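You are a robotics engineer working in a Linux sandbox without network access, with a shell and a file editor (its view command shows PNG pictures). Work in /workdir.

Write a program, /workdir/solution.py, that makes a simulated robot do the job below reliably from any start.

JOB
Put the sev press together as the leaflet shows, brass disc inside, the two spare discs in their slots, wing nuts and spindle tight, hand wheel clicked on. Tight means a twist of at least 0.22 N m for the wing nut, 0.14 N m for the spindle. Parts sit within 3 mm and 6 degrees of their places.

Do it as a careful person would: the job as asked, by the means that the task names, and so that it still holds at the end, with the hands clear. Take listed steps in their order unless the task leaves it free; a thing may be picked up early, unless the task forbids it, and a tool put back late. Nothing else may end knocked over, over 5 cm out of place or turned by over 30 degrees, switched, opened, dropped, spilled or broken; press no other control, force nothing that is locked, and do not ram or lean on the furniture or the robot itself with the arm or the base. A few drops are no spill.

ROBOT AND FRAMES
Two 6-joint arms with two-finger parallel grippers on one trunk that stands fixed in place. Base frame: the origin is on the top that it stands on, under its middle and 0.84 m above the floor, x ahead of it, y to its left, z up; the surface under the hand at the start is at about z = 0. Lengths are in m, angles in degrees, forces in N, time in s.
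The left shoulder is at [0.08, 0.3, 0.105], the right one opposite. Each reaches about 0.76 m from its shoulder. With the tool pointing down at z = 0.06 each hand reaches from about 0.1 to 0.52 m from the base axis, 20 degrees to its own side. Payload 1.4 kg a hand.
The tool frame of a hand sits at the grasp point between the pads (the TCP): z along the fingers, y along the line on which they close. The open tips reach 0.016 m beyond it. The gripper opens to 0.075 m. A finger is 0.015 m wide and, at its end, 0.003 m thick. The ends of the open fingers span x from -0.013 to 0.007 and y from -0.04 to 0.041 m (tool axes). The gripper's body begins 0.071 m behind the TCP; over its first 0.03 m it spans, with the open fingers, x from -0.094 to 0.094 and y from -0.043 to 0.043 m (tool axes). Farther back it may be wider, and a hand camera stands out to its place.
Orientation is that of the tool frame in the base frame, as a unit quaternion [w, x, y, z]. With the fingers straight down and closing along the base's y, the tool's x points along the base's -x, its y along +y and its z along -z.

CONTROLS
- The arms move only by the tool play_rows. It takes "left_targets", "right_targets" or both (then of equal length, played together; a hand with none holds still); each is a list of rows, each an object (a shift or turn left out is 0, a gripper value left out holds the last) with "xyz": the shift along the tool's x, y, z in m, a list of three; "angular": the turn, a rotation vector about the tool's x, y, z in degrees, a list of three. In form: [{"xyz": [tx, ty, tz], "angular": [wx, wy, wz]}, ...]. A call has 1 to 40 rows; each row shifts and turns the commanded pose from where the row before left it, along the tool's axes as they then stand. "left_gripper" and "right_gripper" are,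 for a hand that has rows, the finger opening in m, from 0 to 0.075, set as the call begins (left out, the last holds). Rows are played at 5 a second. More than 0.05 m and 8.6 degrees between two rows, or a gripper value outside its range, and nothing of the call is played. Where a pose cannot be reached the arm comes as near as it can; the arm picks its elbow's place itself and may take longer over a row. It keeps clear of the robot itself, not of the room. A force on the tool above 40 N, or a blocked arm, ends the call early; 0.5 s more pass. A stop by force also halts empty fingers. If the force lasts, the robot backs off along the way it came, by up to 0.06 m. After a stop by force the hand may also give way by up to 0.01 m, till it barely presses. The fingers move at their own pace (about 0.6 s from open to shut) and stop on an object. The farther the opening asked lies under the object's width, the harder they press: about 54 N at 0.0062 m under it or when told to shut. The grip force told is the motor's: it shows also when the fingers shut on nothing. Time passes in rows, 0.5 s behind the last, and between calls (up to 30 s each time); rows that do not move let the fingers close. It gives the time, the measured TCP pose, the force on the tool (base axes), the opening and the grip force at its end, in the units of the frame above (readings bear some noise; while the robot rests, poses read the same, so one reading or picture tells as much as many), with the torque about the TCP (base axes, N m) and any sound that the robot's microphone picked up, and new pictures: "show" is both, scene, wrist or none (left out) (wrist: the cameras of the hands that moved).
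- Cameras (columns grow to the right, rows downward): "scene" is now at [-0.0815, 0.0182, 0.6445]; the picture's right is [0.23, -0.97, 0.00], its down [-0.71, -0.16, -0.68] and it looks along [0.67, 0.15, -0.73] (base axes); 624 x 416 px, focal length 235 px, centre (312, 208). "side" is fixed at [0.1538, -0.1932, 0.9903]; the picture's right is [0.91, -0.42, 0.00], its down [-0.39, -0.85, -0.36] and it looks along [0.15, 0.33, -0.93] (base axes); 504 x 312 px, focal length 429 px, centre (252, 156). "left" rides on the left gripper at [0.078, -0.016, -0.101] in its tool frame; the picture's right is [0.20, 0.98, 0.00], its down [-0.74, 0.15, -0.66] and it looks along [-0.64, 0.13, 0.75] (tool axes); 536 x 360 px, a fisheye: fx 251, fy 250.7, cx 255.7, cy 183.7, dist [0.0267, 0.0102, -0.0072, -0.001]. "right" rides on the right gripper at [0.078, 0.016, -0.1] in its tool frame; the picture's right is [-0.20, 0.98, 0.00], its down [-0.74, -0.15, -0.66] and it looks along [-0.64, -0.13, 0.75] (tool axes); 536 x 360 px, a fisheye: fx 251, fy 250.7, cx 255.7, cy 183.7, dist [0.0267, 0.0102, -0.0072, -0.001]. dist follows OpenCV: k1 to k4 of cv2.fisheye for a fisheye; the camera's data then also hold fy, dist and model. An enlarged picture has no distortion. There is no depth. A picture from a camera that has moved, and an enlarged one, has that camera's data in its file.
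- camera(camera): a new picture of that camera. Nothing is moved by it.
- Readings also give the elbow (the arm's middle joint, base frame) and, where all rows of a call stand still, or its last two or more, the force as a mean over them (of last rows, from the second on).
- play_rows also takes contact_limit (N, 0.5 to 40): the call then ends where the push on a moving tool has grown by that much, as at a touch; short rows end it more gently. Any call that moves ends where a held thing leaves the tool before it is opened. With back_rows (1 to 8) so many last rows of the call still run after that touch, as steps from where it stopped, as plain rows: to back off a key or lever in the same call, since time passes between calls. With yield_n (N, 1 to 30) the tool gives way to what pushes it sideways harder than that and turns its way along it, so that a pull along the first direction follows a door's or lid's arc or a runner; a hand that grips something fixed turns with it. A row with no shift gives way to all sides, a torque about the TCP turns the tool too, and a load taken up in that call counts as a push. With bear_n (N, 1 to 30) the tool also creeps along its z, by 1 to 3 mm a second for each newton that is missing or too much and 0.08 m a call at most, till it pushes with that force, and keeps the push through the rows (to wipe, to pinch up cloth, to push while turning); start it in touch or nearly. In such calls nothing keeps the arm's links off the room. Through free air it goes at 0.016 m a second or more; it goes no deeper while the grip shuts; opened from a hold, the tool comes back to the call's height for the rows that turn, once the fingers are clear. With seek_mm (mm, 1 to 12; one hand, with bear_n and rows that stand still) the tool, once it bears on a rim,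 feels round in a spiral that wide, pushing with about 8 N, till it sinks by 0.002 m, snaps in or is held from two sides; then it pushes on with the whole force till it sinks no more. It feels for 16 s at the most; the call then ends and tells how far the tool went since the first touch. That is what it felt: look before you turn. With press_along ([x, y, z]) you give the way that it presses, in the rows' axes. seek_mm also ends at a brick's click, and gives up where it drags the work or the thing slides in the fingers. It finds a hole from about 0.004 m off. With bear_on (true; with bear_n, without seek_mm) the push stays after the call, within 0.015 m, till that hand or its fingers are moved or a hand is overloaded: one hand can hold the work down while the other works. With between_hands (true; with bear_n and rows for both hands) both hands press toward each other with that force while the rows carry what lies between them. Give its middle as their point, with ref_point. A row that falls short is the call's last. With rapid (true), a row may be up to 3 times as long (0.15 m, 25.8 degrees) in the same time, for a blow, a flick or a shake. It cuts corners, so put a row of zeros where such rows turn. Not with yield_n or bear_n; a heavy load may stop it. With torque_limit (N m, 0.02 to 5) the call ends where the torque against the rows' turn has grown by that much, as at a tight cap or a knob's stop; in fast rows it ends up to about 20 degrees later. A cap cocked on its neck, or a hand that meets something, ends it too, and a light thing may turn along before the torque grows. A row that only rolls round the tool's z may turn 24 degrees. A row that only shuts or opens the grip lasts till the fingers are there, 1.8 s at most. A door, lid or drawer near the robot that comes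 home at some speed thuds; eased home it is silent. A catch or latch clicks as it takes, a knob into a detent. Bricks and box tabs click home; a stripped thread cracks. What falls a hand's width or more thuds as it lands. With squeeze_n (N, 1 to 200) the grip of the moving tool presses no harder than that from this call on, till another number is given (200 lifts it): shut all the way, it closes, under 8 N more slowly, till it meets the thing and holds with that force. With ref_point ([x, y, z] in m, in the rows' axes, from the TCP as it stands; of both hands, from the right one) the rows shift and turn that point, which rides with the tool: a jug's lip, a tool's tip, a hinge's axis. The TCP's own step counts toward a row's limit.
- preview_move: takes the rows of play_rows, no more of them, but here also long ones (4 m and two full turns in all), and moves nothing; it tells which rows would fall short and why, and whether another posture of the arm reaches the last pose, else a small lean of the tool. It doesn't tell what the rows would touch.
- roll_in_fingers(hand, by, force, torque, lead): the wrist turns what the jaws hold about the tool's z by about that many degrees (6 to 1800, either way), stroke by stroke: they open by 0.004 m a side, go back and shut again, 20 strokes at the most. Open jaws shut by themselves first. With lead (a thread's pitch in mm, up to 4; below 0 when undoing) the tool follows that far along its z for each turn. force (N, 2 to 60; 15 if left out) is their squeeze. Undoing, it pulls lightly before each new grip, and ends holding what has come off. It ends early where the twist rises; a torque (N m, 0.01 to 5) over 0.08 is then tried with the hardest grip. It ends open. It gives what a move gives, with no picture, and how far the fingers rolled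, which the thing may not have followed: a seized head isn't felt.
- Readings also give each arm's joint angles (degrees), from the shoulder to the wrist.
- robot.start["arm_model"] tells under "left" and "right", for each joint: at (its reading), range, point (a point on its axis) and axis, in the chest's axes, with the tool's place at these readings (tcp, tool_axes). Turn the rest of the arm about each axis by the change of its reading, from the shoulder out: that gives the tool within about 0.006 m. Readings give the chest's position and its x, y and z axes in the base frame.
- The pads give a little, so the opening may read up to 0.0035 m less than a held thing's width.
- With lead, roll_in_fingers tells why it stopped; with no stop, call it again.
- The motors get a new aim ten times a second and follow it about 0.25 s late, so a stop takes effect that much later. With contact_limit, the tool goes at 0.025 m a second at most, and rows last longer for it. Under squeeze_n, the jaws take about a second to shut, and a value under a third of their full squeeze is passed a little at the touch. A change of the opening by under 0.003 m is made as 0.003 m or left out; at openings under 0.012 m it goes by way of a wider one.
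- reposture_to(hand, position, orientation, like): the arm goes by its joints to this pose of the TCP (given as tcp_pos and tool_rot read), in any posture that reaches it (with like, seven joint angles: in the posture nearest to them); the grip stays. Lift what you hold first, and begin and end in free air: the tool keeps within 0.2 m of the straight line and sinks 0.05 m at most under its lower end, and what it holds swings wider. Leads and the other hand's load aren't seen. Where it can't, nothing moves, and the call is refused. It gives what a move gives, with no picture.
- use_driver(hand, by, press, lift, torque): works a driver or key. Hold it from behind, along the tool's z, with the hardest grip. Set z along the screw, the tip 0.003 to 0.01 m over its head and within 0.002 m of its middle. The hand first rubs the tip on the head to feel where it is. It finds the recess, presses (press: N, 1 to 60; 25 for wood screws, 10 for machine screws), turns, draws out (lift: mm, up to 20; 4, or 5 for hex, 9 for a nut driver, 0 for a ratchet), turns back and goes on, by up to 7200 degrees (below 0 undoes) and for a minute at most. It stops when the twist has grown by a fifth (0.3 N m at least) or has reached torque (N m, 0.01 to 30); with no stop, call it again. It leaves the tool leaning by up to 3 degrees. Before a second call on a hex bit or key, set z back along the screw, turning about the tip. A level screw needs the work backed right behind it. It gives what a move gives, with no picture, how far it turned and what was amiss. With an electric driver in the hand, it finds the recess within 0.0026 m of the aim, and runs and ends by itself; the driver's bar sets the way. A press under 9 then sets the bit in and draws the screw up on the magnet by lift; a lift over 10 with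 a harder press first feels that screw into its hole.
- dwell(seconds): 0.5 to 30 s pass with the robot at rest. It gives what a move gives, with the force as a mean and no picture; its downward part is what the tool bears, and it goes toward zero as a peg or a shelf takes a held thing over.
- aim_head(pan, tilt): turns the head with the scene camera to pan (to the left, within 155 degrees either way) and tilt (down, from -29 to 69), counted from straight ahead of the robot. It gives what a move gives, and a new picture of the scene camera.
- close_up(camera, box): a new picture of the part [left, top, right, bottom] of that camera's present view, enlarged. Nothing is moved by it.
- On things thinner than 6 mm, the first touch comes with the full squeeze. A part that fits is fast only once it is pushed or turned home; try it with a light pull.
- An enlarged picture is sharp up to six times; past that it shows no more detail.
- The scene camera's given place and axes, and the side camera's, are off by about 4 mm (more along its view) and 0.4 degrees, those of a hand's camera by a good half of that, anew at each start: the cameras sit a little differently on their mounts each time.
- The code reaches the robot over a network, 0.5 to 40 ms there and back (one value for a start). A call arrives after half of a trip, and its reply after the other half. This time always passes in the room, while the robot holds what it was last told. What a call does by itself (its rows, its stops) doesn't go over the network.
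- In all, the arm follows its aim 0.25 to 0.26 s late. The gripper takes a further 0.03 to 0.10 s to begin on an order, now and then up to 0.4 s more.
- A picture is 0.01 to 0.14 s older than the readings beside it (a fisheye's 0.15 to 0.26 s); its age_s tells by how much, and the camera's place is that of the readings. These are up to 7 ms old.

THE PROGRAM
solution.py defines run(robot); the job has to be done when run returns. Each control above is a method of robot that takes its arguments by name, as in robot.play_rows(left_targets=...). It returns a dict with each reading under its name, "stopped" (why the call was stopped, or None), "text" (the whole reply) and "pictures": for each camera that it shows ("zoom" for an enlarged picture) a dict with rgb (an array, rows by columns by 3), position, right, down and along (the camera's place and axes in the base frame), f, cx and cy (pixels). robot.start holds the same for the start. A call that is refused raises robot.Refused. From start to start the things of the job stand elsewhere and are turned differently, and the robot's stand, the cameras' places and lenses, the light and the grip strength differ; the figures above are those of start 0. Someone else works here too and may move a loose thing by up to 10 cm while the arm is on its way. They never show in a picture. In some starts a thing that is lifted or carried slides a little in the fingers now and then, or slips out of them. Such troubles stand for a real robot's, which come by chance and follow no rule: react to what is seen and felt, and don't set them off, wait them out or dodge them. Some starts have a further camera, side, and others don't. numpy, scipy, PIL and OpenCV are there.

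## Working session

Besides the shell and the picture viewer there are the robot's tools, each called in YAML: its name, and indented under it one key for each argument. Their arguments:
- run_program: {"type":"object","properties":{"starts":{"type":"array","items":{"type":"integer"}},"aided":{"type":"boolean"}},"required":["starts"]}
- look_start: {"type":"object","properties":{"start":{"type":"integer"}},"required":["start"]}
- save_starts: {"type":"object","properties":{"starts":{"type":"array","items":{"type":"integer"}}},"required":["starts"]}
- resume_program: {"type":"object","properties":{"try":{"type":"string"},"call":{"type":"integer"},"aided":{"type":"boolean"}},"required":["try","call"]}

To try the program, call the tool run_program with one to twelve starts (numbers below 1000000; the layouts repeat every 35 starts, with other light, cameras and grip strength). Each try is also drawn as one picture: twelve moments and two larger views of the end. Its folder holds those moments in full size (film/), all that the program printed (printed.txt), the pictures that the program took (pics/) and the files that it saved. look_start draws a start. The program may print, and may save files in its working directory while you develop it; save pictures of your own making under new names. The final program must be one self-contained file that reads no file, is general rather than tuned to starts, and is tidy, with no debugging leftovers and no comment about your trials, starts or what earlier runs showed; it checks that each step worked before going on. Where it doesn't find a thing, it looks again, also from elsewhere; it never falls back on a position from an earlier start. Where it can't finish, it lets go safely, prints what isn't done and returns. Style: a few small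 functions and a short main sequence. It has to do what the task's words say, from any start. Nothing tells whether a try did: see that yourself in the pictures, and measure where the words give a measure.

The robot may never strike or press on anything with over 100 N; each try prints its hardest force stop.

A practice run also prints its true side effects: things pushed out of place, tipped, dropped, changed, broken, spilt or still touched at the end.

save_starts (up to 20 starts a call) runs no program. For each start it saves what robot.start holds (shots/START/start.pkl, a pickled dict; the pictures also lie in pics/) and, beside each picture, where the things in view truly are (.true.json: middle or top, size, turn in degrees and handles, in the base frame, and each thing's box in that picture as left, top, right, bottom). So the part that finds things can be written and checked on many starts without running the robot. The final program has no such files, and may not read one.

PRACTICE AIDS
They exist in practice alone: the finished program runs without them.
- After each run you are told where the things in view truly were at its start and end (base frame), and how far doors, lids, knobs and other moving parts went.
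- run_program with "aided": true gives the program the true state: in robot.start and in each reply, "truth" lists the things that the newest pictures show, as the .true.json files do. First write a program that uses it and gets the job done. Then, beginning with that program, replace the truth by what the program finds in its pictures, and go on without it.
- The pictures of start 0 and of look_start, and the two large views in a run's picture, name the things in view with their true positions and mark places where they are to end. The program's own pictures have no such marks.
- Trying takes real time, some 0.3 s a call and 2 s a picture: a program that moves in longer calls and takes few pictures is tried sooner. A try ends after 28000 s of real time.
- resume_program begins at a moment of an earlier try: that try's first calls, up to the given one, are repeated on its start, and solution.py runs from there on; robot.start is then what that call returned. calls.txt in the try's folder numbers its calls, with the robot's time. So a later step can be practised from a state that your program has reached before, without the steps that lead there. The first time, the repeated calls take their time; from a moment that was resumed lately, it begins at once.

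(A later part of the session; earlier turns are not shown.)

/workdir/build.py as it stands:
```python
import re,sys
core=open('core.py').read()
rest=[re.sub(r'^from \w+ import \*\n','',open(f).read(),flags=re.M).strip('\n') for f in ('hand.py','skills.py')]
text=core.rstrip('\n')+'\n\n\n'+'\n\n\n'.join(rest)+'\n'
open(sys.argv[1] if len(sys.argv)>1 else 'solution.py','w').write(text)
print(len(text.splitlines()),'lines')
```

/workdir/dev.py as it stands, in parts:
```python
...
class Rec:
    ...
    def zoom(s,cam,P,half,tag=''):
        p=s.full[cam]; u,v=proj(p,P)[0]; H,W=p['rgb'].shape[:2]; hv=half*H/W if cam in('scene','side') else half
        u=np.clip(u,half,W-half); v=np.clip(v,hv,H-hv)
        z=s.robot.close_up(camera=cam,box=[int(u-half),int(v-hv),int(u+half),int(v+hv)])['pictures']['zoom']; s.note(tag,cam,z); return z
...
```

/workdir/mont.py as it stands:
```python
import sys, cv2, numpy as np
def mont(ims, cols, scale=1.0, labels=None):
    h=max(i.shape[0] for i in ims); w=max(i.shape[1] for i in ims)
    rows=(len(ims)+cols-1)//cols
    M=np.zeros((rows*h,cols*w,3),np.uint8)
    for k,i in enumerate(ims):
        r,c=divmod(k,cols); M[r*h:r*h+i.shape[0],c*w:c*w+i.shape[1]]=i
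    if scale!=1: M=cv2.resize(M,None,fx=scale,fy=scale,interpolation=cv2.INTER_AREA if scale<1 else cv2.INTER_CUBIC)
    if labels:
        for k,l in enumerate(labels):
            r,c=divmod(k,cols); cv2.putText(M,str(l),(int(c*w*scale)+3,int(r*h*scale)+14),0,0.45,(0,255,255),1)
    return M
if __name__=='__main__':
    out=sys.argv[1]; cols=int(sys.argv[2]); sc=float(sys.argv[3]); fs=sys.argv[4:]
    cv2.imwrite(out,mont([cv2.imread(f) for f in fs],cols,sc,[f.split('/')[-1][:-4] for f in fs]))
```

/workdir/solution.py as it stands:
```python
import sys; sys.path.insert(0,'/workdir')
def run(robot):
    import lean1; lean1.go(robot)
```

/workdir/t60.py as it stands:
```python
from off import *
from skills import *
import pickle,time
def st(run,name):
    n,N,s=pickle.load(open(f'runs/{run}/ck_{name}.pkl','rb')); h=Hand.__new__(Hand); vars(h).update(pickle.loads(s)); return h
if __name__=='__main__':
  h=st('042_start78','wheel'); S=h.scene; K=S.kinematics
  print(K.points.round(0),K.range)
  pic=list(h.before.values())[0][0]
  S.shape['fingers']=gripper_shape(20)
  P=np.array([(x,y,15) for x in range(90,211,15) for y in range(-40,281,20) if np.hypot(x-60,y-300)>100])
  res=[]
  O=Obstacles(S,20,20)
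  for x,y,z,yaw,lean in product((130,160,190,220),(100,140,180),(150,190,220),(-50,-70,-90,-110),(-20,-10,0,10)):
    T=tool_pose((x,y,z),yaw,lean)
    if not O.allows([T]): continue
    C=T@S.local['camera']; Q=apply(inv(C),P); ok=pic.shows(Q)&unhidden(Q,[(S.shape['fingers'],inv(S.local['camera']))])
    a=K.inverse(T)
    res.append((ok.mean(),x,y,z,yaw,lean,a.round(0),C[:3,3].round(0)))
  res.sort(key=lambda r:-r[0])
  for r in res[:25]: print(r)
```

```bash
cd /workdir && grep -n "barrel" runs/051_start102/trace.txt | cut -c1-170 | head -60; python build.py && python -m pyflakes solution.py 2>/dev/null | head; awk 'length>120' solution.py; python -c "import solution" && for f in core hand skills; do cp $f.py old/${f}_v13.py; done; cp solution.py old/sol_v13.py
```

```text
9:   look 8 check_seat barrel fit 0.45 base 0.69 at [0.0 -1.1 83.4 -3.6 -1.2 -0.1] 
11:===== barrel 20 real 31
13:   look 9 view_from barrel fit 0.84 base 0.57 at [2.1 -2.6 88.3 -10.9 2.8 99.8] 
15:   look 10 grasp barrel fit 0.84 base 0.59 at [2.0 -2.5 88.3 -10.8 2.6 99.8] 
17:   look 11 grasp barrel fit 0.91 base 0.66 at [2.0 -2.5 88.3 -10.7 2.6 99.8] 
23:   look 12 grasp barrel fit 0.86 base 0.70 at [2.0 -2.5 88.5 -10.8 2.5 99.8] inhand [-0.0 0.1 -0.0 0.1 0.0 -0.2]
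24:#36 t377 bring n4 barrel [-1.5 -0.8 125.6 -9.2 3.0 99.9] miss [-1.7 1.0 -7.6] w50.2/31 F[-1.4 1.2 -3.5] Tz0.01   
25:#37 t380 travel n13 barrel [-0.5 0.7 105.7 0.1 -0.3 0.2] miss [-0.7 0.7 0.7] w50.2/31 F[-0.3 0.1 -2.9] Tz0.02   
26:   look 13 bring barrel fit 0.84 base 0.57 at [0.2 1.3 106.5 0.4 0.4 0.3] inhand [0.1 0.1 -0.2 0.1 -0.0 -0.3]
27:#41 t381 approach n1 barrel [0.1 0.2 102.3 0.3 0.3 -0.1] miss [0.4 -0.2 -0.8] w50.2/31 F[1.0 -0.3 -1.6] Tz0.01   
28:#42 t382 approach n1 barrel [0.1 0.2 102.2 0.3 0.3 -0.1] miss [0.1 0.2 0.7] w50.2/30 F[0.7 -0.2 -2.6] Tz0.0   
29:#43 t383 approach n1 barrel [0.4 0.4 101.4 0.3 0.3 -0.1] miss [0.5 0.3 -0.1] w50.2/31 F[0.1 0.1 -2.5] Tz0.0   
30:#44 t384 insert n1 barrel [-0.5 -0.4 97.5 0.1 -0.0 -0.1] miss [-0.5 -0.5 -1.0] w50.2/31 F[0.8 0.1 -1.2] Tz0.0   
31:   look 14 insert barrel fit 0.88 base 0.58 at [-0.6 -0.1 97.4 0.3 0.1 0.0] inhand [0.1 0.0 -0.2 0.1 -0.0 -0.4]
32:#48 t385 approach n1 barrel [-0.1 -0.5 95.1 0.2 0.0 0.0] miss [-0.1 -0.5 0.6] w50.2/31 F[1.8 -0.9 -0.1] Tz0.0   
33:#49 t386 approach n1 barrel [-0.5 0.3 93.5 0.2 0.0 0.0] miss [-0.5 0.4 -0.1] w50.2/31 F[0.5 0.3 -1.8] Tz0.01   
34:#50 t386 approach n1 barrel [-0.1 -0.0 93.2 0.2 0.0 0.0] miss [-0.0 -0.0 0.3] w50.2/31 F[0.9 0.5 -3.0] Tz-0.01   
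35:#51 t389 press_in n7 barrel [0.5 0.3 85.5 -0.1 -0.5 0.1] miss [-0.0 0.7 4.3] w50.2/31 F[0.6 -0.1 -0.6] Tz0.05   
36:#52 t390 lower n1 barrel [0.4 -0.1 85.5 -0.1 -0.6 0.1] miss [-0.3 0.0 4.8] w50.2/31 F[1.0 -0.9 0.6] Tz0.03   
37:#53 t390 release n1 barrel [0.1 -0.4 86.0 -0.3 -0.5 0.2] miss [-0.2 -0.1 0.5] w50.2/31 F[1.6 -0.5 -1.7] Tz-0.02   
40:   look 15 check_seat barrel fit 0.92 base 0.70 at [0.1 -0.5 84.8 0.0 0.0 0.2] 
41:DONE barrel #57 t393 [0.1 -0.5 84.8 0.0 0.0 0.2] 0.92
1688 lines
```

View /workdir/runs/051_start102/film.png

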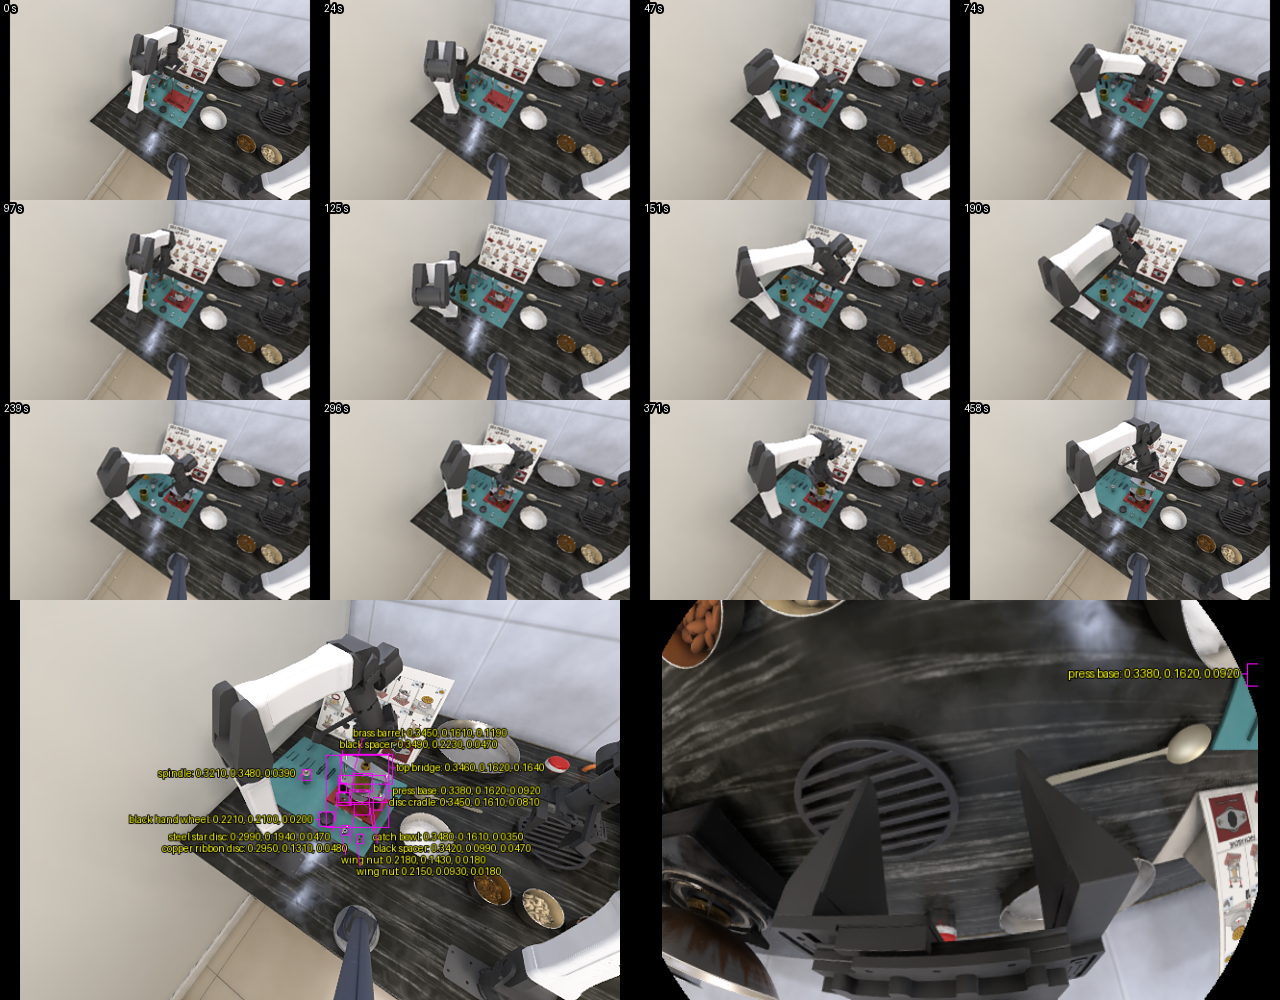

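run_program:
  starts: [106,107,108,109,110,111,112,113,114,115,116,117]

```text
start 106: the program ran to its end; ended at 1198 s after 931 calls; force stops 0; side effects: none; picture: runs/052_start106/film.png
truly, at the start (base frame, m): press base middle [0.367, 0.169, 0.092], turned -91.0 degrees; catch bowl middle [0.26, 0.466, 0.021], turned -91.0 degrees; black spacer middle [0.345, 0.469, 0.033], turned -91.0 degrees; black spacer middle [0.344, 0.414, 0.033], turned -91.0 degrees; disc cradle middle [0.494, 0.402, 0.026], turned -91.0 degrees; brass sev disc middle [0.417, 0.473, 0.018], turned -91.0 degrees; steel star disc middle [0.419, 0.303, 0.033], turned 179.0 degrees; copper ribbon disc middle [0.42, 0.343, 0.033], turned 179.0 degrees; red sealing ring middle [0.416, 0.403, 0.018], turned -91.0 degrees; brass barrel middle [0.258, 0.366, 0.043], turned -91.0 degrees; piston middle [0.25, 0.289, 0.035], turned -91.0 degrees; top bridge middle [0.49, 0.172, 0.025], turned -91.0 degrees; wing nut middle [0.248, 0.146, 0.018], turned -1.0 degrees; wing nut middle [0.247, 0.096, 0.018], turned -1.0 degrees; spindle middle [0.343, 0.354, 0.039], turned -91.0 degrees; black hand wheel middle [0.249, 0.213, 0.02], turned -91.0 degrees
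truly, at the end (base frame, m): press base middle [0.367, 0.168, 0.092], turned -91.0 degrees; catch bowl middle [0.377, 0.167, 0.035], turned 129.0 degrees; black spacer middle [0.377, 0.229, 0.047], turned 169.0 degrees; black spacer middle [0.375, 0.105, 0.047], turned -121.0 degrees; disc cradle middle [0.376, 0.167, 0.081], turned -91.0 degrees; brass sev disc middle [0.376, 0.167, 0.079], turned 100.0 degrees; steel star disc middle [0.327, 0.2, 0.048], turned 88.0 degrees; copper ribbon disc middle [0.326, 0.135, 0.048], turned 89.0 degrees; red sealing ring middle [0.376, 0.168, 0.083], turned 180.0 degrees; brass barrel middle [0.376, 0.166, 0.119], turned -132.0 degrees; top bridge middle [0.376, 0.168, 0.164], turned -91.0 degrees; wing nut middle [0.377, 0.229, 0.173], turned -24.0 degrees; wing nut middle [0.374, 0.105, 0.173], turned -43.0 degrees; spindle middle [0.376, 0.168, 0.173], turned -91.0 degrees; black hand wheel middle [0.376, 0.168, 0.203], turned -137.0 degrees; steel cashew bowl middle [0.27, -0.355, 0.02], turned -90.0 degrees
The press is put together.

start 107: the program ran to its end; ended at 1223 s after 962 calls; force stops 0; side effects: none; picture: runs/052_start107/film.png
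truly, at the start (base frame, m): press base middle [0.354, 0.172, 0.092], turned -84.0 degrees; catch bowl middle [0.211, 0.453, 0.021], turned -84.0 degrees; black spacer middle [0.294, 0.468, 0.033], turned -84.0 degrees; black spacer middle [0.3, 0.413, 0.033], turned -84.0 degrees; disc cradle middle [0.451, 0.419, 0.026], turned -84.0 degrees; brass sev disc middle [0.366, 0.48, 0.018], turned -84.0 degrees; steel star disc middle [0.389, 0.312, 0.033], turned -174.0 degrees; copper ribbon disc middle [0.385, 0.352, 0.033], turned -174.0 degrees; red sealing ring middle [0.373, 0.411, 0.018], turned -84.0 degrees; brass barrel middle [0.221, 0.354, 0.043], turned -84.0 degrees; piston middle [0.223, 0.277, 0.035], turned -84.0 degrees; top bridge middle [0.476, 0.191, 0.025], turned -84.0 degrees; wing nut middle [0.238, 0.135, 0.018], turned 6.0 degrees; wing nut middle [0.244, 0.085, 0.018], turned 6.0 degrees; spindle middle [0.307, 0.353, 0.039], turned -84.0 degrees; black hand wheel middle [0.231, 0.201, 0.02], turned -84.0 degrees
truly, at the end (base frame, m): press base middle [0.353, 0.171, 0.092], turned -84.0 degrees; catch bowl middle [0.363, 0.172, 0.035], turned 139.0 degrees; black spacer middle [0.356, 0.234, 0.047], turned -125.0 degrees; black spacer middle [0.368, 0.11, 0.047], turned -105.0 degrees; disc cradle middle [0.362, 0.172, 0.081], turned -84.0 degrees; brass sev disc middle [0.362, 0.173, 0.079], turned 104.0 degrees; steel star disc middle [0.309, 0.199, 0.048], turned 96.0 degrees; copper ribbon disc middle [0.316, 0.133, 0.048], turned 96.0 degrees; red sealing ring middle [0.362, 0.173, 0.083], turned -172.0 degrees; brass barrel middle [0.361, 0.173, 0.119], turned -104.0 degrees; piston middle [0.361, 0.173, 0.108], turned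 -167.0 degrees; top bridge middle [0.362, 0.172, 0.164], turned -84.0 degrees; wing nut middle [0.355, 0.234, 0.173], turned -18.0 degrees; wing nut middle [0.368, 0.11, 0.173], turned -43.0 degrees; spindle middle [0.362, 0.172, 0.173], turned -84.0 degrees; black hand wheel middle [0.362, 0.172, 0.203], turned -129.0 degrees
piston: the piston is not where it was thought to be
The press is put together.

start 108: the program ran to its end; ended at 1220 s after 959 calls; force stops 0; side effects: none; picture: runs/052_start108/film.png
truly, at the start (base frame, m): press base middle [0.35, 0.063, 0.092], turned -89.0 degrees; catch bowl middle [0.231, 0.355, 0.021], turned -89.0 degrees; black spacer middle [0.316, 0.362, 0.033], turned -89.0 degrees; black spacer middle [0.317, 0.307, 0.033], turned -89.0 degrees; disc cradle middle [0.467, 0.301, 0.026], turned -89.0 degrees; brass sev disc middle [0.388, 0.369, 0.018], turned -89.0 degrees; steel star disc middle [0.397, 0.199, 0.033], turned -179.0 degrees; copper ribbon disc middle [0.396, 0.239, 0.033], turned -179.0 degrees; red sealing ring middle [0.389, 0.299, 0.018], turned -89.0 degrees; brass barrel middle [0.233, 0.255, 0.043], turned -89.0 degrees; piston middle [0.228, 0.178, 0.035], turned -89.0 degrees; top bridge middle [0.473, 0.071, 0.025], turned -89.0 degrees; wing nut middle [0.232, 0.035, 0.018], turned 1.0 degrees; wing nut middle [0.233, -0.015, 0.018], turned 1.0 degrees; spindle middle [0.319, 0.247, 0.039], turned -89.0 degrees; black hand wheel middle [0.23, 0.102, 0.02], turned -89.0 degrees
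truly, at the end (base frame, m): press base middle [0.35, 0.061, 0.092], turned -89.0 degrees; catch bowl middle [0.359, 0.06, 0.035], turned 131.0 degrees; black spacer middle [0.357, 0.123, 0.047], turned -119.0 degrees; black spacer middle [0.359, -0.001, 0.047], turned -121.0 degrees; disc cradle middle [0.358, 0.061, 0.081], turned -89.0 degrees; brass sev disc middle [0.358, 0.062, 0.079], turned 101.0 degrees; steel star disc middle [0.309, 0.095, 0.047], turned -89.0 degrees; copper ribbon disc middle [0.309, 0.028, 0.048], turned 91.0 degrees; red sealing ring middle [0.358, 0.061, 0.083], turned -178.0 degrees; brass barrel middle [0.358, 0.062, 0.119], turned -129.0 degrees; piston middle [0.359, 0.062, 0.108], turned -148.0 degrees; top bridge middle [0.358, 0.062, 0.164], turned -89.0 degrees; wing nut middle [0.357, 0.124, 0.173], turned -22.0 degrees; wing nut middle [0.359, 0.0, 0.173], turned -40.0 degrees; spindle middle [0.358, 0.062, 0.173], turned -91.0 degrees; black hand wheel middle [0.358, 0.062, 0.203], turned -135.0 degrees
The press is put together.

start 109: the program ran to its end; ended at 1201 s after 982 calls; force stops 0; side effects: none; picture: runs/052_start109/film.png
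truly, at the start (base frame, m): press base middle [0.368, 0.077, 0.092], turned -84.0 degrees; catch bowl middle [0.228, 0.36, 0.021], turned -84.0 degrees; black spacer middle [0.312, 0.373, 0.033], turned -84.0 degrees; black spacer middle [0.317, 0.318, 0.033], turned -84.0 degrees; disc cradle middle [0.467, 0.323, 0.026], turned -84.0 degrees; brass sev disc middle [0.383, 0.385, 0.018], turned -84.0 degrees; steel star disc middle [0.405, 0.216, 0.033], turned -174.0 degrees; copper ribbon disc middle [0.401, 0.256, 0.033], turned -174.0 degrees; red sealing ring middle [0.39, 0.315, 0.018], turned -84.0 degrees; brass barrel middle [0.238, 0.26, 0.043], turned -84.0 degrees; piston middle [0.238, 0.183, 0.035], turned -84.0 degrees; top bridge middle [0.49, 0.094, 0.025], turned -84.0 degrees; wing nut middle [0.252, 0.041, 0.018], turned 6.0 degrees; wing nut middle [0.257, -0.009, 0.018], turned 6.0 degrees; spindle middle [0.323, 0.259, 0.039], turned -84.0 degrees; black hand wheel middle [0.246, 0.107, 0.02], turned -84.0 degrees
truly, at the end (base frame, m): press base middle [0.368, 0.076, 0.092], turned -85.0 degrees; catch bowl middle [0.378, 0.077, 0.035], turned 135.0 degrees; black spacer middle [0.37, 0.139, 0.047], turned -115.0 degrees; black spacer middle [0.382, 0.014, 0.047], turned -105.0 degrees; disc cradle middle [0.377, 0.076, 0.081], turned -85.0 degrees; brass sev disc middle [0.376, 0.076, 0.079], turned 105.0 degrees; steel star disc middle [0.324, 0.104, 0.048], turned 95.0 degrees; copper ribbon disc middle [0.33, 0.04, 0.048], turned 95.0 degrees; red sealing ring middle [0.376, 0.077, 0.083], turned -172.0 degrees; brass barrel middle [0.376, 0.077, 0.119], turned -116.0 degrees; piston middle [0.377, 0.077, 0.108], turned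 -113.0 degrees; top bridge middle [0.376, 0.076, 0.164], turned -84.0 degrees; wing nut middle [0.37, 0.139, 0.173], turned -18.0 degrees; wing nut middle [0.382, 0.015, 0.173], turned -36.0 degrees; spindle middle [0.376, 0.076, 0.173], turned -85.0 degrees; black hand wheel middle [0.376, 0.076, 0.203], turned -129.0 degrees
cradle: the fingers have missed the cradle
The press is put together.

start 110: the program ran to its end; ended at 1195 s after 936 calls; force stops 0; side effects: none; picture: runs/052_start110/film.png
truly, at the start (base frame, m): press base middle [0.351, 0.071, 0.092], turned -83.0 degrees; catch bowl middle [0.203, 0.349, 0.021], turned -83.0 degrees; black spacer middle [0.287, 0.365, 0.033], turned -83.0 degrees; black spacer middle [0.294, 0.31, 0.033], turned -83.0 degrees; disc cradle middle [0.444, 0.319, 0.026], turned -83.0 degrees; brass sev disc middle [0.358, 0.379, 0.018], turned -83.0 degrees; steel star disc middle [0.384, 0.211, 0.033], turned -173.0 degrees; copper ribbon disc middle [0.379, 0.251, 0.033], turned -173.0 degrees; red sealing ring middle [0.366, 0.31, 0.018], turned -83.0 degrees; brass barrel middle [0.216, 0.25, 0.043], turned -83.0 degrees; piston middle [0.218, 0.173, 0.035], turned -83.0 degrees; top bridge middle [0.473, 0.091, 0.025], turned -83.0 degrees; wing nut middle [0.237, 0.031, 0.018], turned 7.0 degrees; wing nut middle [0.243, -0.019, 0.018], turned 7.0 degrees; spindle middle [0.301, 0.251, 0.039], turned -83.0 degrees; black hand wheel middle [0.228, 0.097, 0.02], turned -83.0 degrees
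truly, at the end (base frame, m): press base middle [0.351, 0.07, 0.092], turned -83.0 degrees; catch bowl middle [0.36, 0.071, 0.035], turned 135.0 degrees; black spacer middle [0.352, 0.132, 0.047], turned -113.0 degrees; black spacer middle [0.366, 0.008, 0.047], turned -113.0 degrees; disc cradle middle [0.359, 0.071, 0.081], turned -83.0 degrees; brass sev disc middle [0.359, 0.071, 0.079], turned 107.0 degrees; steel star disc middle [0.307, 0.096, 0.048], turned 96.0 degrees; copper ribbon disc middle [0.314, 0.034, 0.048], turned 97.0 degrees; red sealing ring middle [0.359, 0.072, 0.083], turned -171.0 degrees; brass barrel middle [0.359, 0.071, 0.119], turned -114.0 degrees; piston middle [0.359, 0.072, 0.108], turned -134.0 degrees; top bridge middle [0.358, 0.07, 0.164], turned -83.0 degrees; wing nut middle [0.352, 0.132, 0.173], turned -20.0 degrees; wing nut middle [0.366, 0.009, 0.173], turned -36.0 degrees; spindle middle [0.358, 0.07, 0.173], turned -84.0 degrees; black hand wheel middle [0.358, 0.07, 0.203], turned -128.0 degrees
The press is put together.

start 111: the program ran to its end; ended at 1231 s after 965 calls; force stops 0; side effects: none; picture: runs/052_start111/film.png
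truly, at the start (base frame, m): press base middle [0.362, 0.165, 0.092], turned -90.0 degrees; catch bowl middle [0.249, 0.46, 0.021], turned -90.0 degrees; black spacer middle [0.333, 0.465, 0.033], turned -90.0 degrees; black spacer middle [0.334, 0.41, 0.033], turned -90.0 degrees; disc cradle middle [0.484, 0.401, 0.026], turned -90.0 degrees; brass sev disc middle [0.405, 0.471, 0.018], turned -90.0 degrees; steel star disc middle [0.411, 0.301, 0.033], turned -180.0 degrees; copper ribbon disc middle [0.411, 0.341, 0.033], turned -180.0 degrees; red sealing ring middle [0.406, 0.401, 0.018], turned -90.0 degrees; brass barrel middle [0.249, 0.36, 0.043], turned -90.0 degrees; piston middle [0.243, 0.283, 0.035], turned -90.0 degrees; top bridge middle [0.485, 0.171, 0.025], turned -90.0 degrees; wing nut middle [0.243, 0.14, 0.018], turned 0.0 degrees; wing nut middle [0.244, 0.09, 0.018], turned 0.0 degrees; spindle middle [0.334, 0.35, 0.039], turned -90.0 degrees; black hand wheel middle [0.243, 0.207, 0.02], turned -90.0 degrees
truly, at the end (base frame, m): press base middle [0.362, 0.164, 0.092], turned -90.0 degrees; catch bowl middle [0.371, 0.164, 0.035], turned 130.0 degrees; black spacer middle [0.369, 0.226, 0.047], turned -136.0 degrees; black spacer middle [0.369, 0.103, 0.047], turned -125.0 degrees; disc cradle middle [0.37, 0.164, 0.081], turned -90.0 degrees; brass sev disc middle [0.37, 0.164, 0.079], turned 101.0 degrees; steel star disc middle [0.321, 0.196, 0.048], turned 90.0 degrees; copper ribbon disc middle [0.321, 0.131, 0.048], turned 90.0 degrees; brass barrel middle [0.37, 0.164, 0.119], turned -131.0 degrees; piston middle [0.371, 0.164, 0.108], turned -150.0 degrees; top bridge middle [0.37, 0.165, 0.164], turned -90.0 degrees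; wing nut middle [0.37, 0.226, 0.173], turned -26.0 degrees; wing nut middle [0.37, 0.102, 0.173], turned -43.0 degrees; spindle middle [0.37, 0.165, 0.173], turned -90.0 degrees; black hand wheel middle [0.37, 0.165, 0.203], turned -135.0 degrees; steel cashew bowl middle [0.27, -0.355, 0.02], turned -90.0 degrees
The press is put together.

start 112: the program ran to its end; ended at 1185 s after 942 calls; force stops 0; side effects: none; picture: runs/052_start112/film.png
truly, at the start (base frame, m): press base middle [0.36, 0.12, 0.092], turned -85.0 degrees; catch bowl middle [0.222, 0.403, 0.021], turned -85.0 degrees; black spacer middle [0.306, 0.416, 0.033], turned -85.0 degrees; black spacer middle [0.311, 0.361, 0.033], turned -85.0 degrees; disc cradle middle [0.461, 0.365, 0.026], turned -85.0 degrees; brass sev disc middle [0.377, 0.428, 0.018], turned -85.0 degrees; steel star disc middle [0.398, 0.259, 0.033], turned -175.0 degrees; copper ribbon disc middle [0.394, 0.299, 0.033], turned -175.0 degrees; red sealing ring middle [0.384, 0.358, 0.018], turned -85.0 degrees; brass barrel middle [0.231, 0.304, 0.043], turned -85.0 degrees; piston middle [0.231, 0.227, 0.035], turned -85.0 degrees; top bridge middle [0.482, 0.136, 0.025], turned -85.0 degrees; wing nut middle [0.244, 0.084, 0.018], turned 5.0 degrees; wing nut middle [0.249, 0.034, 0.018], turned 5.0 degrees; spindle middle [0.317, 0.302, 0.039], turned -85.0 degrees; black hand wheel middle [0.238, 0.151, 0.02], turned -85.0 degrees
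truly, at the end (base frame, m): press base middle [0.36, 0.119, 0.092], turned -85.0 degrees; catch bowl middle [0.369, 0.12, 0.035], turned 136.0 degrees; black spacer middle [0.363, 0.182, 0.047], turned -127.0 degrees; black spacer middle [0.374, 0.058, 0.047], turned -105.0 degrees; disc cradle middle [0.368, 0.119, 0.081], turned -85.0 degrees; brass sev disc middle [0.368, 0.119, 0.079], turned 105.0 degrees; steel star disc middle [0.317, 0.146, 0.048], turned 95.0 degrees; copper ribbon disc middle [0.322, 0.082, 0.048], turned 95.0 degrees; red sealing ring middle [0.368, 0.12, 0.083], turned -174.0 degrees; brass barrel middle [0.369, 0.119, 0.119], turned -136.0 degrees; piston middle [0.368, 0.12, 0.108], turned -115.0 degrees; top bridge middle [0.369, 0.119, 0.164], turned -85.0 degrees; wing nut middle [0.363, 0.181, 0.173], turned -21.0 degrees; wing nut middle [0.373, 0.058, 0.173], turned -40.0 degrees; spindle middle [0.369, 0.119, 0.173], turned -86.0 degrees; black hand wheel middle [0.369, 0.119, 0.203], turned -130.0 degrees
The press is put together.

start 113: the program ran to its end; ended at 1164 s after 928 calls; force stops 0; side effects: none; picture: runs/052_start113/film.png
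truly, at the start (base frame, m): press base middle [0.346, 0.085, 0.092], turned -93.0 degrees; catch bowl middle [0.25, 0.386, 0.021], turned -93.0 degrees; black spacer middle [0.335, 0.386, 0.033], turned -93.0 degrees; black spacer middle [0.332, 0.331, 0.033], turned -93.0 degrees; disc cradle middle [0.482, 0.313, 0.026], turned -93.0 degrees; brass sev disc middle [0.408, 0.387, 0.018], turned -93.0 degrees; steel star disc middle [0.403, 0.217, 0.033], turned 177.0 degrees; copper ribbon disc middle [0.405, 0.257, 0.033], turned 177.0 degrees; red sealing ring middle [0.404, 0.317, 0.018], turned -93.0 degrees; brass barrel middle [0.245, 0.286, 0.043], turned -93.0 degrees; piston middle [0.234, 0.21, 0.035], turned -93.0 degrees; top bridge middle [0.469, 0.084, 0.025], turned -93.0 degrees; wing nut middle [0.226, 0.067, 0.018], turned -3.0 degrees; wing nut middle [0.223, 0.017, 0.018], turned -3.0 degrees; spindle middle [0.329, 0.271, 0.039], turned -93.0 degrees; black hand wheel middle [0.23, 0.134, 0.02], turned -93.0 degrees
truly, at the end (base frame, m): press base middle [0.346, 0.084, 0.092], turned -94.0 degrees; catch bowl middle [0.353, 0.085, 0.035], turned 127.0 degrees; black spacer middle [0.358, 0.145, 0.047], turned 167.0 degrees; black spacer middle [0.35, 0.022, 0.047], turned -120.0 degrees; disc cradle middle [0.354, 0.084, 0.081], turned -94.0 degrees; brass sev disc middle [0.354, 0.084, 0.079], turned 96.0 degrees; steel star disc middle [0.307, 0.118, 0.048], turned 86.0 degrees; copper ribbon disc middle [0.303, 0.054, 0.048], turned 86.0 degrees; red sealing ring middle [0.354, 0.084, 0.083], turned 173.0 degrees; brass barrel middle [0.354, 0.084, 0.119], turned -144.0 degrees; piston middle [0.354, 0.085, 0.108], turned -171.0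 degrees; top bridge middle [0.353, 0.084, 0.164], turned -93.0 degrees; wing nut middle [0.358, 0.146, 0.173], turned -27.0 degrees; wing nut middle [0.35, 0.022, 0.173], turned -50.0 degrees; spindle middle [0.353, 0.084, 0.173], turned -94.0 degrees; black hand wheel middle [0.353, 0.084, 0.203], turned -138.0 degrees
The press is put together.

start 114: the program ran to its end; ended at 1179 s after 941 calls; force stops 0; side effects: none; picture: runs/052_start114/film.png
truly, at the start (base frame, m): press base middle [0.345, 0.062, 0.092], turned -87.0 degrees; catch bowl middle [0.216, 0.35, 0.021], turned -87.0 degrees; black spacer middle [0.3, 0.36, 0.033], turned -87.0 degrees; black spacer middle [0.303, 0.305, 0.033], turned -87.0 degrees; disc cradle middle [0.454, 0.304, 0.026], turned -87.0 degrees; brass sev disc middle [0.372, 0.369, 0.018], turned -87.0 degrees; steel star disc middle [0.387, 0.2, 0.033], turned -177.0 degrees; copper ribbon disc middle [0.384, 0.24, 0.033], turned -177.0 degrees; red sealing ring middle [0.376, 0.3, 0.018], turned -87.0 degrees; brass barrel middle [0.221, 0.25, 0.043], turned -87.0 degrees; piston middle [0.219, 0.173, 0.035], turned -87.0 degrees; top bridge middle [0.467, 0.074, 0.025], turned -87.0 degrees; wing nut middle [0.227, 0.03, 0.018], turned 3.0 degrees; wing nut middle [0.23, -0.02, 0.018], turned 3.0 degrees; spindle middle [0.307, 0.245, 0.039], turned -87.0 degrees; black hand wheel middle [0.223, 0.097, 0.02], turned -87.0 degrees
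truly, at the end (base frame, m): press base middle [0.344, 0.061, 0.092], turned -87.0 degrees; catch bowl middle [0.354, 0.063, 0.035], turned 132.0 degrees; black spacer middle [0.349, 0.124, 0.047], turned -116.0 degrees; black spacer middle [0.356, 0.0, 0.047], turned -123.0 degrees; disc cradle middle [0.352, 0.062, 0.081], turned -87.0 degrees; brass sev disc middle [0.352, 0.063, 0.079], turned 103.0 degrees; steel star disc middle [0.302, 0.09, 0.048], turned 93.0 degrees; copper ribbon disc middle [0.305, 0.026, 0.048], turned 93.0 degrees; red sealing ring middle [0.352, 0.063, 0.083], turned -175.0 degrees; brass barrel middle [0.351, 0.062, 0.119], turned -128.0 degrees; piston middle [0.352, 0.062, 0.108], turned -147.0 degrees; top bridge middle [0.353, 0.061, 0.164], turned -87.0 degrees; wing nut middle [0.349, 0.124, 0.173], turned -16.0 degrees; wing nut middle [0.355, 0.0, 0.173], turned -37.0 degrees; spindle middle [0.353, 0.061, 0.173], turned -88.0 degrees; black hand wheel middle [0.353, 0.061, 0.203], turned -132.0 degrees
The press is put together.

start 115: the program ran to its end; ended at 1258 s after 958 calls; force stops 0; side effects: none; picture: runs/052_start115/film.png
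truly, at the start (base frame, m): press base middle [0.337, 0.177, 0.092], turned -96.0 degrees; catch bowl middle [0.258, 0.483, 0.021], turned -96.0 degrees; black spacer middle [0.343, 0.478, 0.033], turned -96.0 degrees; black spacer middle [0.337, 0.424, 0.033], turned -96.0 degrees; disc cradle middle [0.485, 0.397, 0.026], turned -96.0 degrees; brass sev disc middle [0.415, 0.476, 0.018], turned -96.0 degrees; steel star disc middle [0.401, 0.306, 0.033], turned 174.0 degrees; copper ribbon disc middle [0.406, 0.346, 0.033], turned 174.0 degrees; red sealing ring middle [0.407, 0.406, 0.018], turned -96.0 degrees; brass barrel middle [0.247, 0.383, 0.043], turned -96.0 degrees; piston middle [0.232, 0.308, 0.035], turned -96.0 degrees; top bridge middle [0.46, 0.169, 0.025], turned -96.0 degrees; wing nut middle [0.216, 0.165, 0.018], turned -6.0 degrees; wing nut middle [0.211, 0.116, 0.018], turned -6.0 degrees; spindle middle [0.33, 0.364, 0.039], turned -96.0 degrees; black hand wheel middle [0.223, 0.232, 0.02], turned -96.0 degrees
truly, at the end (base frame, m): press base middle [0.337, 0.176, 0.092], turned -97.0 degrees; catch bowl middle [0.345, 0.175, 0.035], turned 123.0 degrees; black spacer middle [0.352, 0.236, 0.047], turned 164.0 degrees; black spacer middle [0.338, 0.114, 0.047], turned -138.0 degrees; disc cradle middle [0.345, 0.175, 0.081], turned -97.0 degrees; brass sev disc middle [0.346, 0.175, 0.079], turned 91.0 degrees; steel star disc middle [0.299, 0.212, 0.048], turned 83.0 degrees; copper ribbon disc middle [0.292, 0.147, 0.048], turned 83.0 degrees; red sealing ring middle [0.346, 0.175, 0.083], turned 173.0 degrees; brass barrel middle [0.346, 0.175, 0.119], turned -147.0 degrees; piston middle [0.345, 0.175, 0.108], turned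 -130.0 degrees; top bridge middle [0.344, 0.174, 0.164], turned -97.0 degrees; wing nut middle [0.352, 0.237, 0.173], turned -38.0 degrees; wing nut middle [0.337, 0.113, 0.173], turned -55.0 degrees; spindle middle [0.344, 0.174, 0.173], turned -126.0 degrees; black hand wheel middle [0.344, 0.174, 0.203], turned -142.0 degrees
piston: the piston is not where it was thought to be
The press is put together.

start 116: the program ran to its end; ended at 1185 s after 921 calls; force stops 0; side effects: none; picture: runs/052_start116/film.png
truly, at the start (base frame, m): press base middle [0.354, 0.124, 0.092], turned -88.0 degrees; catch bowl middle [0.23, 0.414, 0.021], turned -88.0 degrees; black spacer middle [0.314, 0.423, 0.033], turned -88.0 degrees; black spacer middle [0.317, 0.368, 0.033], turned -88.0 degrees; disc cradle middle [0.467, 0.364, 0.026], turned -88.0 degrees; brass sev disc middle [0.386, 0.431, 0.018], turned -88.0 degrees; steel star disc middle [0.398, 0.261, 0.033], turned -178.0 degrees; copper ribbon disc middle [0.396, 0.301, 0.033], turned -178.0 degrees; red sealing ring middle [0.389, 0.361, 0.018], turned -88.0 degrees; brass barrel middle [0.234, 0.314, 0.043], turned -88.0 degrees; piston middle [0.23, 0.237, 0.035], turned -88.0 degrees; top bridge middle [0.476, 0.134, 0.025], turned -88.0 degrees; wing nut middle [0.236, 0.094, 0.018], turned 2.0 degrees; wing nut middle [0.238, 0.044, 0.018], turned 2.0 degrees; spindle middle [0.319, 0.308, 0.039], turned -88.0 degrees; black hand wheel middle [0.233, 0.161, 0.02], turned -88.0 degrees
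truly, at the end (base frame, m): press base middle [0.353, 0.123, 0.092], turned -88.0 degrees; catch bowl middle [0.362, 0.123, 0.035], turned 132.0 degrees; black spacer middle [0.36, 0.185, 0.047], turned 173.0 degrees; black spacer middle [0.363, 0.061, 0.047], turned -125.0 degrees; disc cradle middle [0.362, 0.123, 0.081], turned -88.0 degrees; brass sev disc middle [0.362, 0.123, 0.079], turned 102.0 degrees; steel star disc middle [0.311, 0.152, 0.047], turned 92.0 degrees; copper ribbon disc middle [0.313, 0.088, 0.047], turned 92.0 degrees; red sealing ring middle [0.362, 0.123, 0.083], turned -176.0 degrees; brass barrel middle [0.362, 0.123, 0.119], turned -98.0 degrees; piston middle [0.363, 0.123, 0.108], turned -129.0 degrees; top bridge middle [0.361, 0.123, 0.164], turned -88.0 degrees; wing nut middle [0.359, 0.185, 0.173], turned -23.0 degrees; wing nut middle [0.363, 0.061, 0.173], turned -40.0 degrees; spindle middle [0.361, 0.123, 0.173], turned -88.0 degrees; black hand wheel middle [0.361, 0.123, 0.203], turned -133.0 degrees
The press is put together.

start 117: the program ran to its end; ended at 1198 s after 959 calls; force stops 0; side effects: none; picture: runs/052_start117/film.png
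truly, at the start (base frame, m): press base middle [0.365, 0.19, 0.092], turned -90.0 degrees; catch bowl middle [0.255, 0.486, 0.021], turned -90.0 degrees; black spacer middle [0.34, 0.49, 0.033], turned -90.0 degrees; black spacer middle [0.339, 0.435, 0.033], turned -90.0 degrees; disc cradle middle [0.489, 0.424, 0.026], turned -90.0 degrees; brass sev disc middle [0.412, 0.494, 0.018], turned -90.0 degrees; steel star disc middle [0.416, 0.324, 0.033], turned 180.0 degrees; copper ribbon disc middle [0.416, 0.364, 0.033], turned 180.0 degrees; red sealing ring middle [0.411, 0.424, 0.018], turned -90.0 degrees; brass barrel middle [0.254, 0.386, 0.043], turned -90.0 degrees; piston middle [0.247, 0.309, 0.035], turned -90.0 degrees; top bridge middle [0.488, 0.194, 0.025], turned -90.0 degrees; wing nut middle [0.246, 0.166, 0.018], turned 0.0 degrees; wing nut middle [0.245, 0.116, 0.018], turned 0.0 degrees; spindle middle [0.339, 0.375, 0.039], turned -90.0 degrees; black hand wheel middle [0.246, 0.233, 0.02], turned -90.0 degrees
truly, at the end (base frame, m): press base middle [0.364, 0.189, 0.092], turned -91.0 degrees; catch bowl middle [0.374, 0.19, 0.035], turned 130.0 degrees; black spacer middle [0.373, 0.25, 0.047], turned 169.0 degrees; black spacer middle [0.372, 0.127, 0.047], turned -113.0 degrees; disc cradle middle [0.373, 0.188, 0.081], turned -91.0 degrees; brass sev disc middle [0.373, 0.189, 0.079], turned 100.0 degrees; steel star disc middle [0.324, 0.221, 0.048], turned 89.0 degrees; copper ribbon disc middle [0.323, 0.156, 0.048], turned 89.0 degrees; red sealing ring middle [0.373, 0.189, 0.083], turned 177.0 degrees; brass barrel middle [0.373, 0.188, 0.119], turned -131.0 degrees; piston middle [0.373, 0.189, 0.108], turned -161.0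 degrees; top bridge middle [0.371, 0.188, 0.164], turned -91.0 degrees; wing nut middle [0.373, 0.251, 0.173], turned -28.0 degrees; wing nut middle [0.371, 0.127, 0.173], turned -48.0 degrees; spindle middle [0.371, 0.188, 0.173], turned -91.0 degrees; black hand wheel middle [0.371, 0.188, 0.203], turned -136.0 degrees
The press is put together.
```

```bash
cd /workdir && cmp solution.py old/sol_v13.py && cmp solution.py runs/052_start117/solution.py && echo "solution.py = v13 = the one run"
for s in 106 107 109 111 115; do echo "== $s"; cat runs/052_start$s/printed.txt; ls runs/052_start$s/pics | grep -c png; done; grep -nE "open\(|pickle|truth|start[ _]?[0-9]|TODO|debug|print\(" solution.py; sed -n 1,200p t65.py | head -40
```

```text
solution.py = v13 = the one run
== 106
The press is put together.
387
== 107
piston: the piston is not where it was thought to be
The press is put together.
412
== 109
cradle: the fingers have missed the cradle
The press is put together.
387
== 111
The press is put together.
385
== 115
piston: the piston is not where it was thought to be
The press is put together.
412
1670:            print(f'{name}: {trouble}')
1687:        print(f'Stopped: {trouble}.')
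1688:    print('Not done: ' + ', '.join(left) if left else 'The press is put together.')
from t60 import *
import re
def last(run):
    k=re.findall(r'look (\d+)',open(f'runs/{run}/trace.txt').read())[-1]; return redo(run,k)[0]
def why(S,name,kind,w):
    part=S.pose(name); O=Obstacles(S,w,0,[name])
    for i,g in enumerate(SPARE_GRIPS[kind]):
        best=None
        for same in likenesses(kind,g.period):
            T=part@same@g.tool
            if abs(T[2,1])<.4 and T[2,2]<-.5:
                P=apply(O.to_mat,apply(T,O.points)); c=np.rint(P[:,:2]/2+300).astype(int); d=P[:,2]-O.heights[c[:,0],c[:,1]]; k=d.argmin()
                r=(d[k].round(1),LEANS[i%19],'z',T[:3,2].round(2),'x',T[:3,0].round(2),O.points[k].round(0),P[k].round(0),'reach',O.reached([T]),O.reached([above(T,45)]))
                if not best or r[0]>best[0]: best=r
        if best: print(*best)
if __name__=='__main__':
  for run in ('044_start11','044_start12','044_start15'):
    h=last(run); S=h.scene
    for n in ('piston','bowl','star disc','ribbon disc','ring','brass disc'): S.put(n,'base',SEATS[n].pose,STANDING)
    print(run,(S.local['spindle']@middle_of('spindle'))[:3,3],'axis',S.local['spindle'][:3,2])
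    G=list(free_grips(S,'spindle',SPARE_GRIPS['spindle'])); print([(LEANS[SPARE_GRIPS['spindle'].index(g)],seat_for(S,'spindle',g) is not None) for g,_ in G])
    if not G: why(S,'spindle','spindle',42.7)
  print('seatable',[LEANS[i] for i,g in enumerate(SPARE_GRIPS['spindle']) if seat_for(S,'spindle',g)])
```

```bash
cd /workdir && cat > /tmp/meas.py <<'E'
import numpy as np
# true end states as told by the tool (mm): base x,y,yaw; then parts
R={
106:((367,168,-91),dict(bowl=(377,167,35),sp1=(377,229,47),sp2=(375,105,47),cradle=(376,167,81),disc=(376,167,79),star=(327,200,48),rib=(326,135,48),ring=(376,168,83),barrel=(376,166,119),bridge=(376,168,164),n1=(377,229,173),n2=(374,105,173),spindle=(376,168,173),wheel=(376,168,203))),
107:((353,171,-84),dict(bowl=(363,172,35),sp1=(356,234,47),sp2=(368,110,47),cradle=(362,172,81),disc=(362,173,79),star=(309,199,48),rib=(316,133,48),ring=(362,173,83),barrel=(361,173,119),piston=(361,173,108),bridge=(362,172,164),n1=(355,234,173),n2=(368,110,173),spindle=(362,172,173),wheel=(362,172,203))),
108:((350,61,-89),dict(bowl=(359,60,35),sp1=(357,123,47),sp2=(359,-1,47),cradle=(358,61,81),disc=(358,62,79),star=(309,95,47),rib=(309,28,48),ring=(358,61,83),barrel=(358,62,119),piston=(359,62,108),bridge=(358,62,164),n1=(357,124,173),n2=(359,0,173),spindle=(358,62,173),wheel=(358,62,203))),
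109:((368,76,-85),dict(bowl=(378,77,35),sp1=(370,139,47),sp2=(382,14,47),cradle=(377,76,81),disc=(376,76,79),star=(324,104,48),rib=(330,40,48),ring=(376,77,83),barrel=(376,77,119),piston=(377,77,108),bridge=(376,76,164),n1=(370,139,173),n2=(382,15,173),spindle=(376,76,173),wheel=(376,76,203))),
110:((351,70,-83),dict(bowl=(360,71,35),sp1=(352,132,47),sp2=(366,8,47),cradle=(359,71,81),disc=(359,71,79),star=(307,96,48),rib=(314,34,48),ring=(359,72,83),barrel=(359,71,119),piston=(359,72,108),bridge=(358,70,164),n1=(352,132,173),n2=(366,9,173),spindle=(358,70,173),wheel=(358,70,203))),
111:((362,164,-90),dict(bowl=(371,164,35),sp1=(369,226,47),sp2=(369,103,47),cradle=(370,164,81),disc=(370,164,79),star=(321,196,48),rib=(321,131,48),barrel=(370,164,119),piston=(371,164,108),bridge=(370,165,164),n1=(370,226,173),n2=(370,102,173),spindle=(370,165,173),wheel=(370,165,203))),
112:((360,119,-85),dict(bowl=(369,120,35),sp1=(363,182,47),sp2=(374,58,47),cradle=(368,119,81),disc=(368,119,79),star=(317,146,48),rib=(322,82,48),ring=(368,120,83),barrel=(369,119,119),piston=(368,120,108),bridge=(369,119,164),n1=(363,181,173),n2=(373,58,173),spindle=(369,119,173),wheel=(369,119,203))),
113:((346,84,-94),dict(bowl=(353,85,35),sp1=(358,145,47),sp2=(350,22,47),cradle=(354,84,81),disc=(354,84,79),star=(307,118,48),rib=(303,54,48),ring=(354,84,83),barrel=(354,84,119),piston=(354,85,108),bridge=(353,84,164),n1=(358,146,173),n2=(350,22,173),spindle=(353,84,173),wheel=(353,84,203))),
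114:((344,61,-87),dict(bowl=(354,63,35),sp1=(349,124,47),sp2=(356,0,47),cradle=(352,62,81),disc=(352,63,79),star=(302,90,48),rib=(305,26,48),ring=(352,63,83),barrel=(351,62,119),piston=(352,62,108),bridge=(353,61,164),n1=(349,124,173),n2=(355,0,173),spindle=(353,61,173),wheel=(353,61,203))),
115:((337,176,-97),dict(bowl=(345,175,35),sp1=(352,236,47),sp2=(338,114,47),cradle=(345,175,81),disc=(346,175,79),star=(299,212,48),rib=(292,147,48),ring=(346,175,83),barrel=(346,175,119),piston=(345,175,108),bridge=(344,174,164),n1=(352,237,173),n2=(337,113,173),spindle=(344,174,173),wheel=(344,174,203))),
116:((353,123,-88),dict(bowl=(362,123,35),sp1=(360,185,47),sp2=(363,61,47),cradle=(362,123,81),disc=(362,123,79),star=(311,152,47),rib=(313,88,47),ring=(362,123,83),barrel=(362,123,119),piston=(363,123,108),bridge=(361,123,164),n1=(359,185,173),n2=(363,61,173),spindle=(361,123,173),wheel=(361,123,203))),
117:((364,189,-91),dict(bowl=(374,190,35),sp1=(373,250,47),sp2=(372,127,47),cradle=(373,188,81),disc=(373,189,79),star=(324,221,48),rib=(323,156,48),ring=(373,189,83),barrel=(373,188,119),piston=(373,189,108),bridge=(371,188,164),n1=(373,251,173),n2=(371,127,173),spindle=(371,188,173),wheel=(371,188,203)))}
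P=dict(sp1=(0,62),n1=(0,62),sp2=(0,-62),n2=(0,-62),star=(-49,32),rib=(-49,-32))
for s,((x,y,a),parts) in R.items():
    a=np.radians(a+90); M=np.array([[np.cos(a),-np.sin(a)],[np.sin(a),np.cos(a)]]); o=np.array([x,y])+M@(8,0)
    e={n:np.linalg.norm(M.T@(np.array(p[:2])-o)-P.get(n,(0,0))) for n,p in parts.items()}
    w=sorted(e,key=e.get)[-2:]; print(s,len(parts),[(n,round(e[n],1)) for n in w])
E
python /tmp/meas.py
```

```text
106 14 [('barrel', np.float64(2.1)), ('bowl', np.float64(2.2))]
107 15 [('rib', np.float64(1.9)), ('bowl', np.float64(2.1))]
108 15 [('bowl', np.float64(1.5)), ('star', np.float64(2.8))]
109 15 [('cradle', np.float64(1.2)), ('bowl', np.float64(2.1))]
110 15 [('wheel', np.float64(1.4)), ('sp2', np.float64(1.5))]
111 14 [('wheel', np.float64(1.0)), ('sp2', np.float64(1.4))]
112 15 [('star', np.float64(1.5)), ('rib', np.float64(1.5))]
113 15 [('piston', np.float64(1.6)), ('bowl', np.float64(1.8))]
114 15 [('ring', np.float64(1.6)), ('bowl', np.float64(2.6))]
115 15 [('star', np.float64(1.4)), ('rib', np.float64(2.3))]
116 15 [('rib', np.float64(1.6)), ('piston', np.float64(2.0))]
117 15 [('rib', np.float64(1.8)), ('bowl', np.float64(2.3))]
```

```bash
cd /workdir && for s in 106 111 107 109 115; do ls runs/052_start$s/pics/*zoom.png | sed 's/.*\///;s/_zoom.png//' | sort -n | awk '$1>150 && $1<520' | tr '\n' ' '; echo; done
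python - <<'E'
import glob,cv2
from mont import mont
def zs(s,a,b):
    return sorted([f for f in glob.glob(f'runs/052_start{s}/pics/*zoom.png') if a<=int(f.split('/')[-1].split('_')[0])<=b],key=lambda f:int(f.split('/')[-1].split('_')[0]))
def out(name,fs,cols,sc):
    cv2.imwrite(name,mont([cv2.resize(cv2.imread(f),(400,400)) for f in fs],cols,sc,[f.split('/')[1][-3:]+':'+f.split('/')[-1][:3] for f in fs]))
out('/tmp/a106.png',zs(106,340,470)[:32],8,0.5)
out('/tmp/a111.png',zs(111,300,420)[:32],8,0.5)
E
```

```text
153 156 164 169 170 176 177 188 194 197 205 209 210 218 219 229 235 238 247 252 253 258 259 270 275 279 289 294 295 300 301 315 320 323 331 335 336 342 343 353 358 361 367 372 373 378 379 386 387 402 407 411 418 422 423 428 429 440 445 448 456 460 461 466 467 476 482 485 495 499 500 505 506 516 
154 161 166 167 173 174 187 188 203 209 212 223 227 228 235 237 250 255 259 266 270 271 277 278 289 294 297 307 312 313 321 322 336 341 344 352 356 357 366 367 377 382 385 394 398 399 404 405 421 426 429 436 441 442 450 451 464 469 472 480 485 486 491 492 506 511 515 
151 155 162 167 168 174 175 192 198 201 208 213 214 219 220 231 236 240 246 251 252 258 259 271 276 279 287 292 293 300 301 315 320 323 332 336 337 347 348 358 363 367 374 378 379 384 385 396 401 408 409 410 411 415 416 417 418 419 423 424 425 426 427 431 432 433 434 435 439 442 450 454 455 460 461 472 477 480 491 495 496 502 503 516 
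153 156 164 168 169 176 177 192 198 201 207 212 213 218 219 230 235 239 255 258 267 272 273 278 279 291 297 300 307 312 313 321 322 336 341 344 351 355 356 361 362 375 380 383 390 395 396 401 402 416 421 424 432 437 438 443 444 458 464 467 474 478 479 482 483 497 502 505 512 516 517 
151 155 162 167 168 174 175 186 192 195 206 211 212 219 220 233 239 242 248 253 254 260 261 272 278 281 291 296 297 301 302 313 319 322 328 333 334 341 342 353 359 362 369 373 374 381 382 392 398 404 405 406 407 411 412 413 414 415 420 421 422 423 424 428 429 430 431 432 436 439 449 453 454 460 461 474 479 482 489 493 494 499 500 510 516 519 
```

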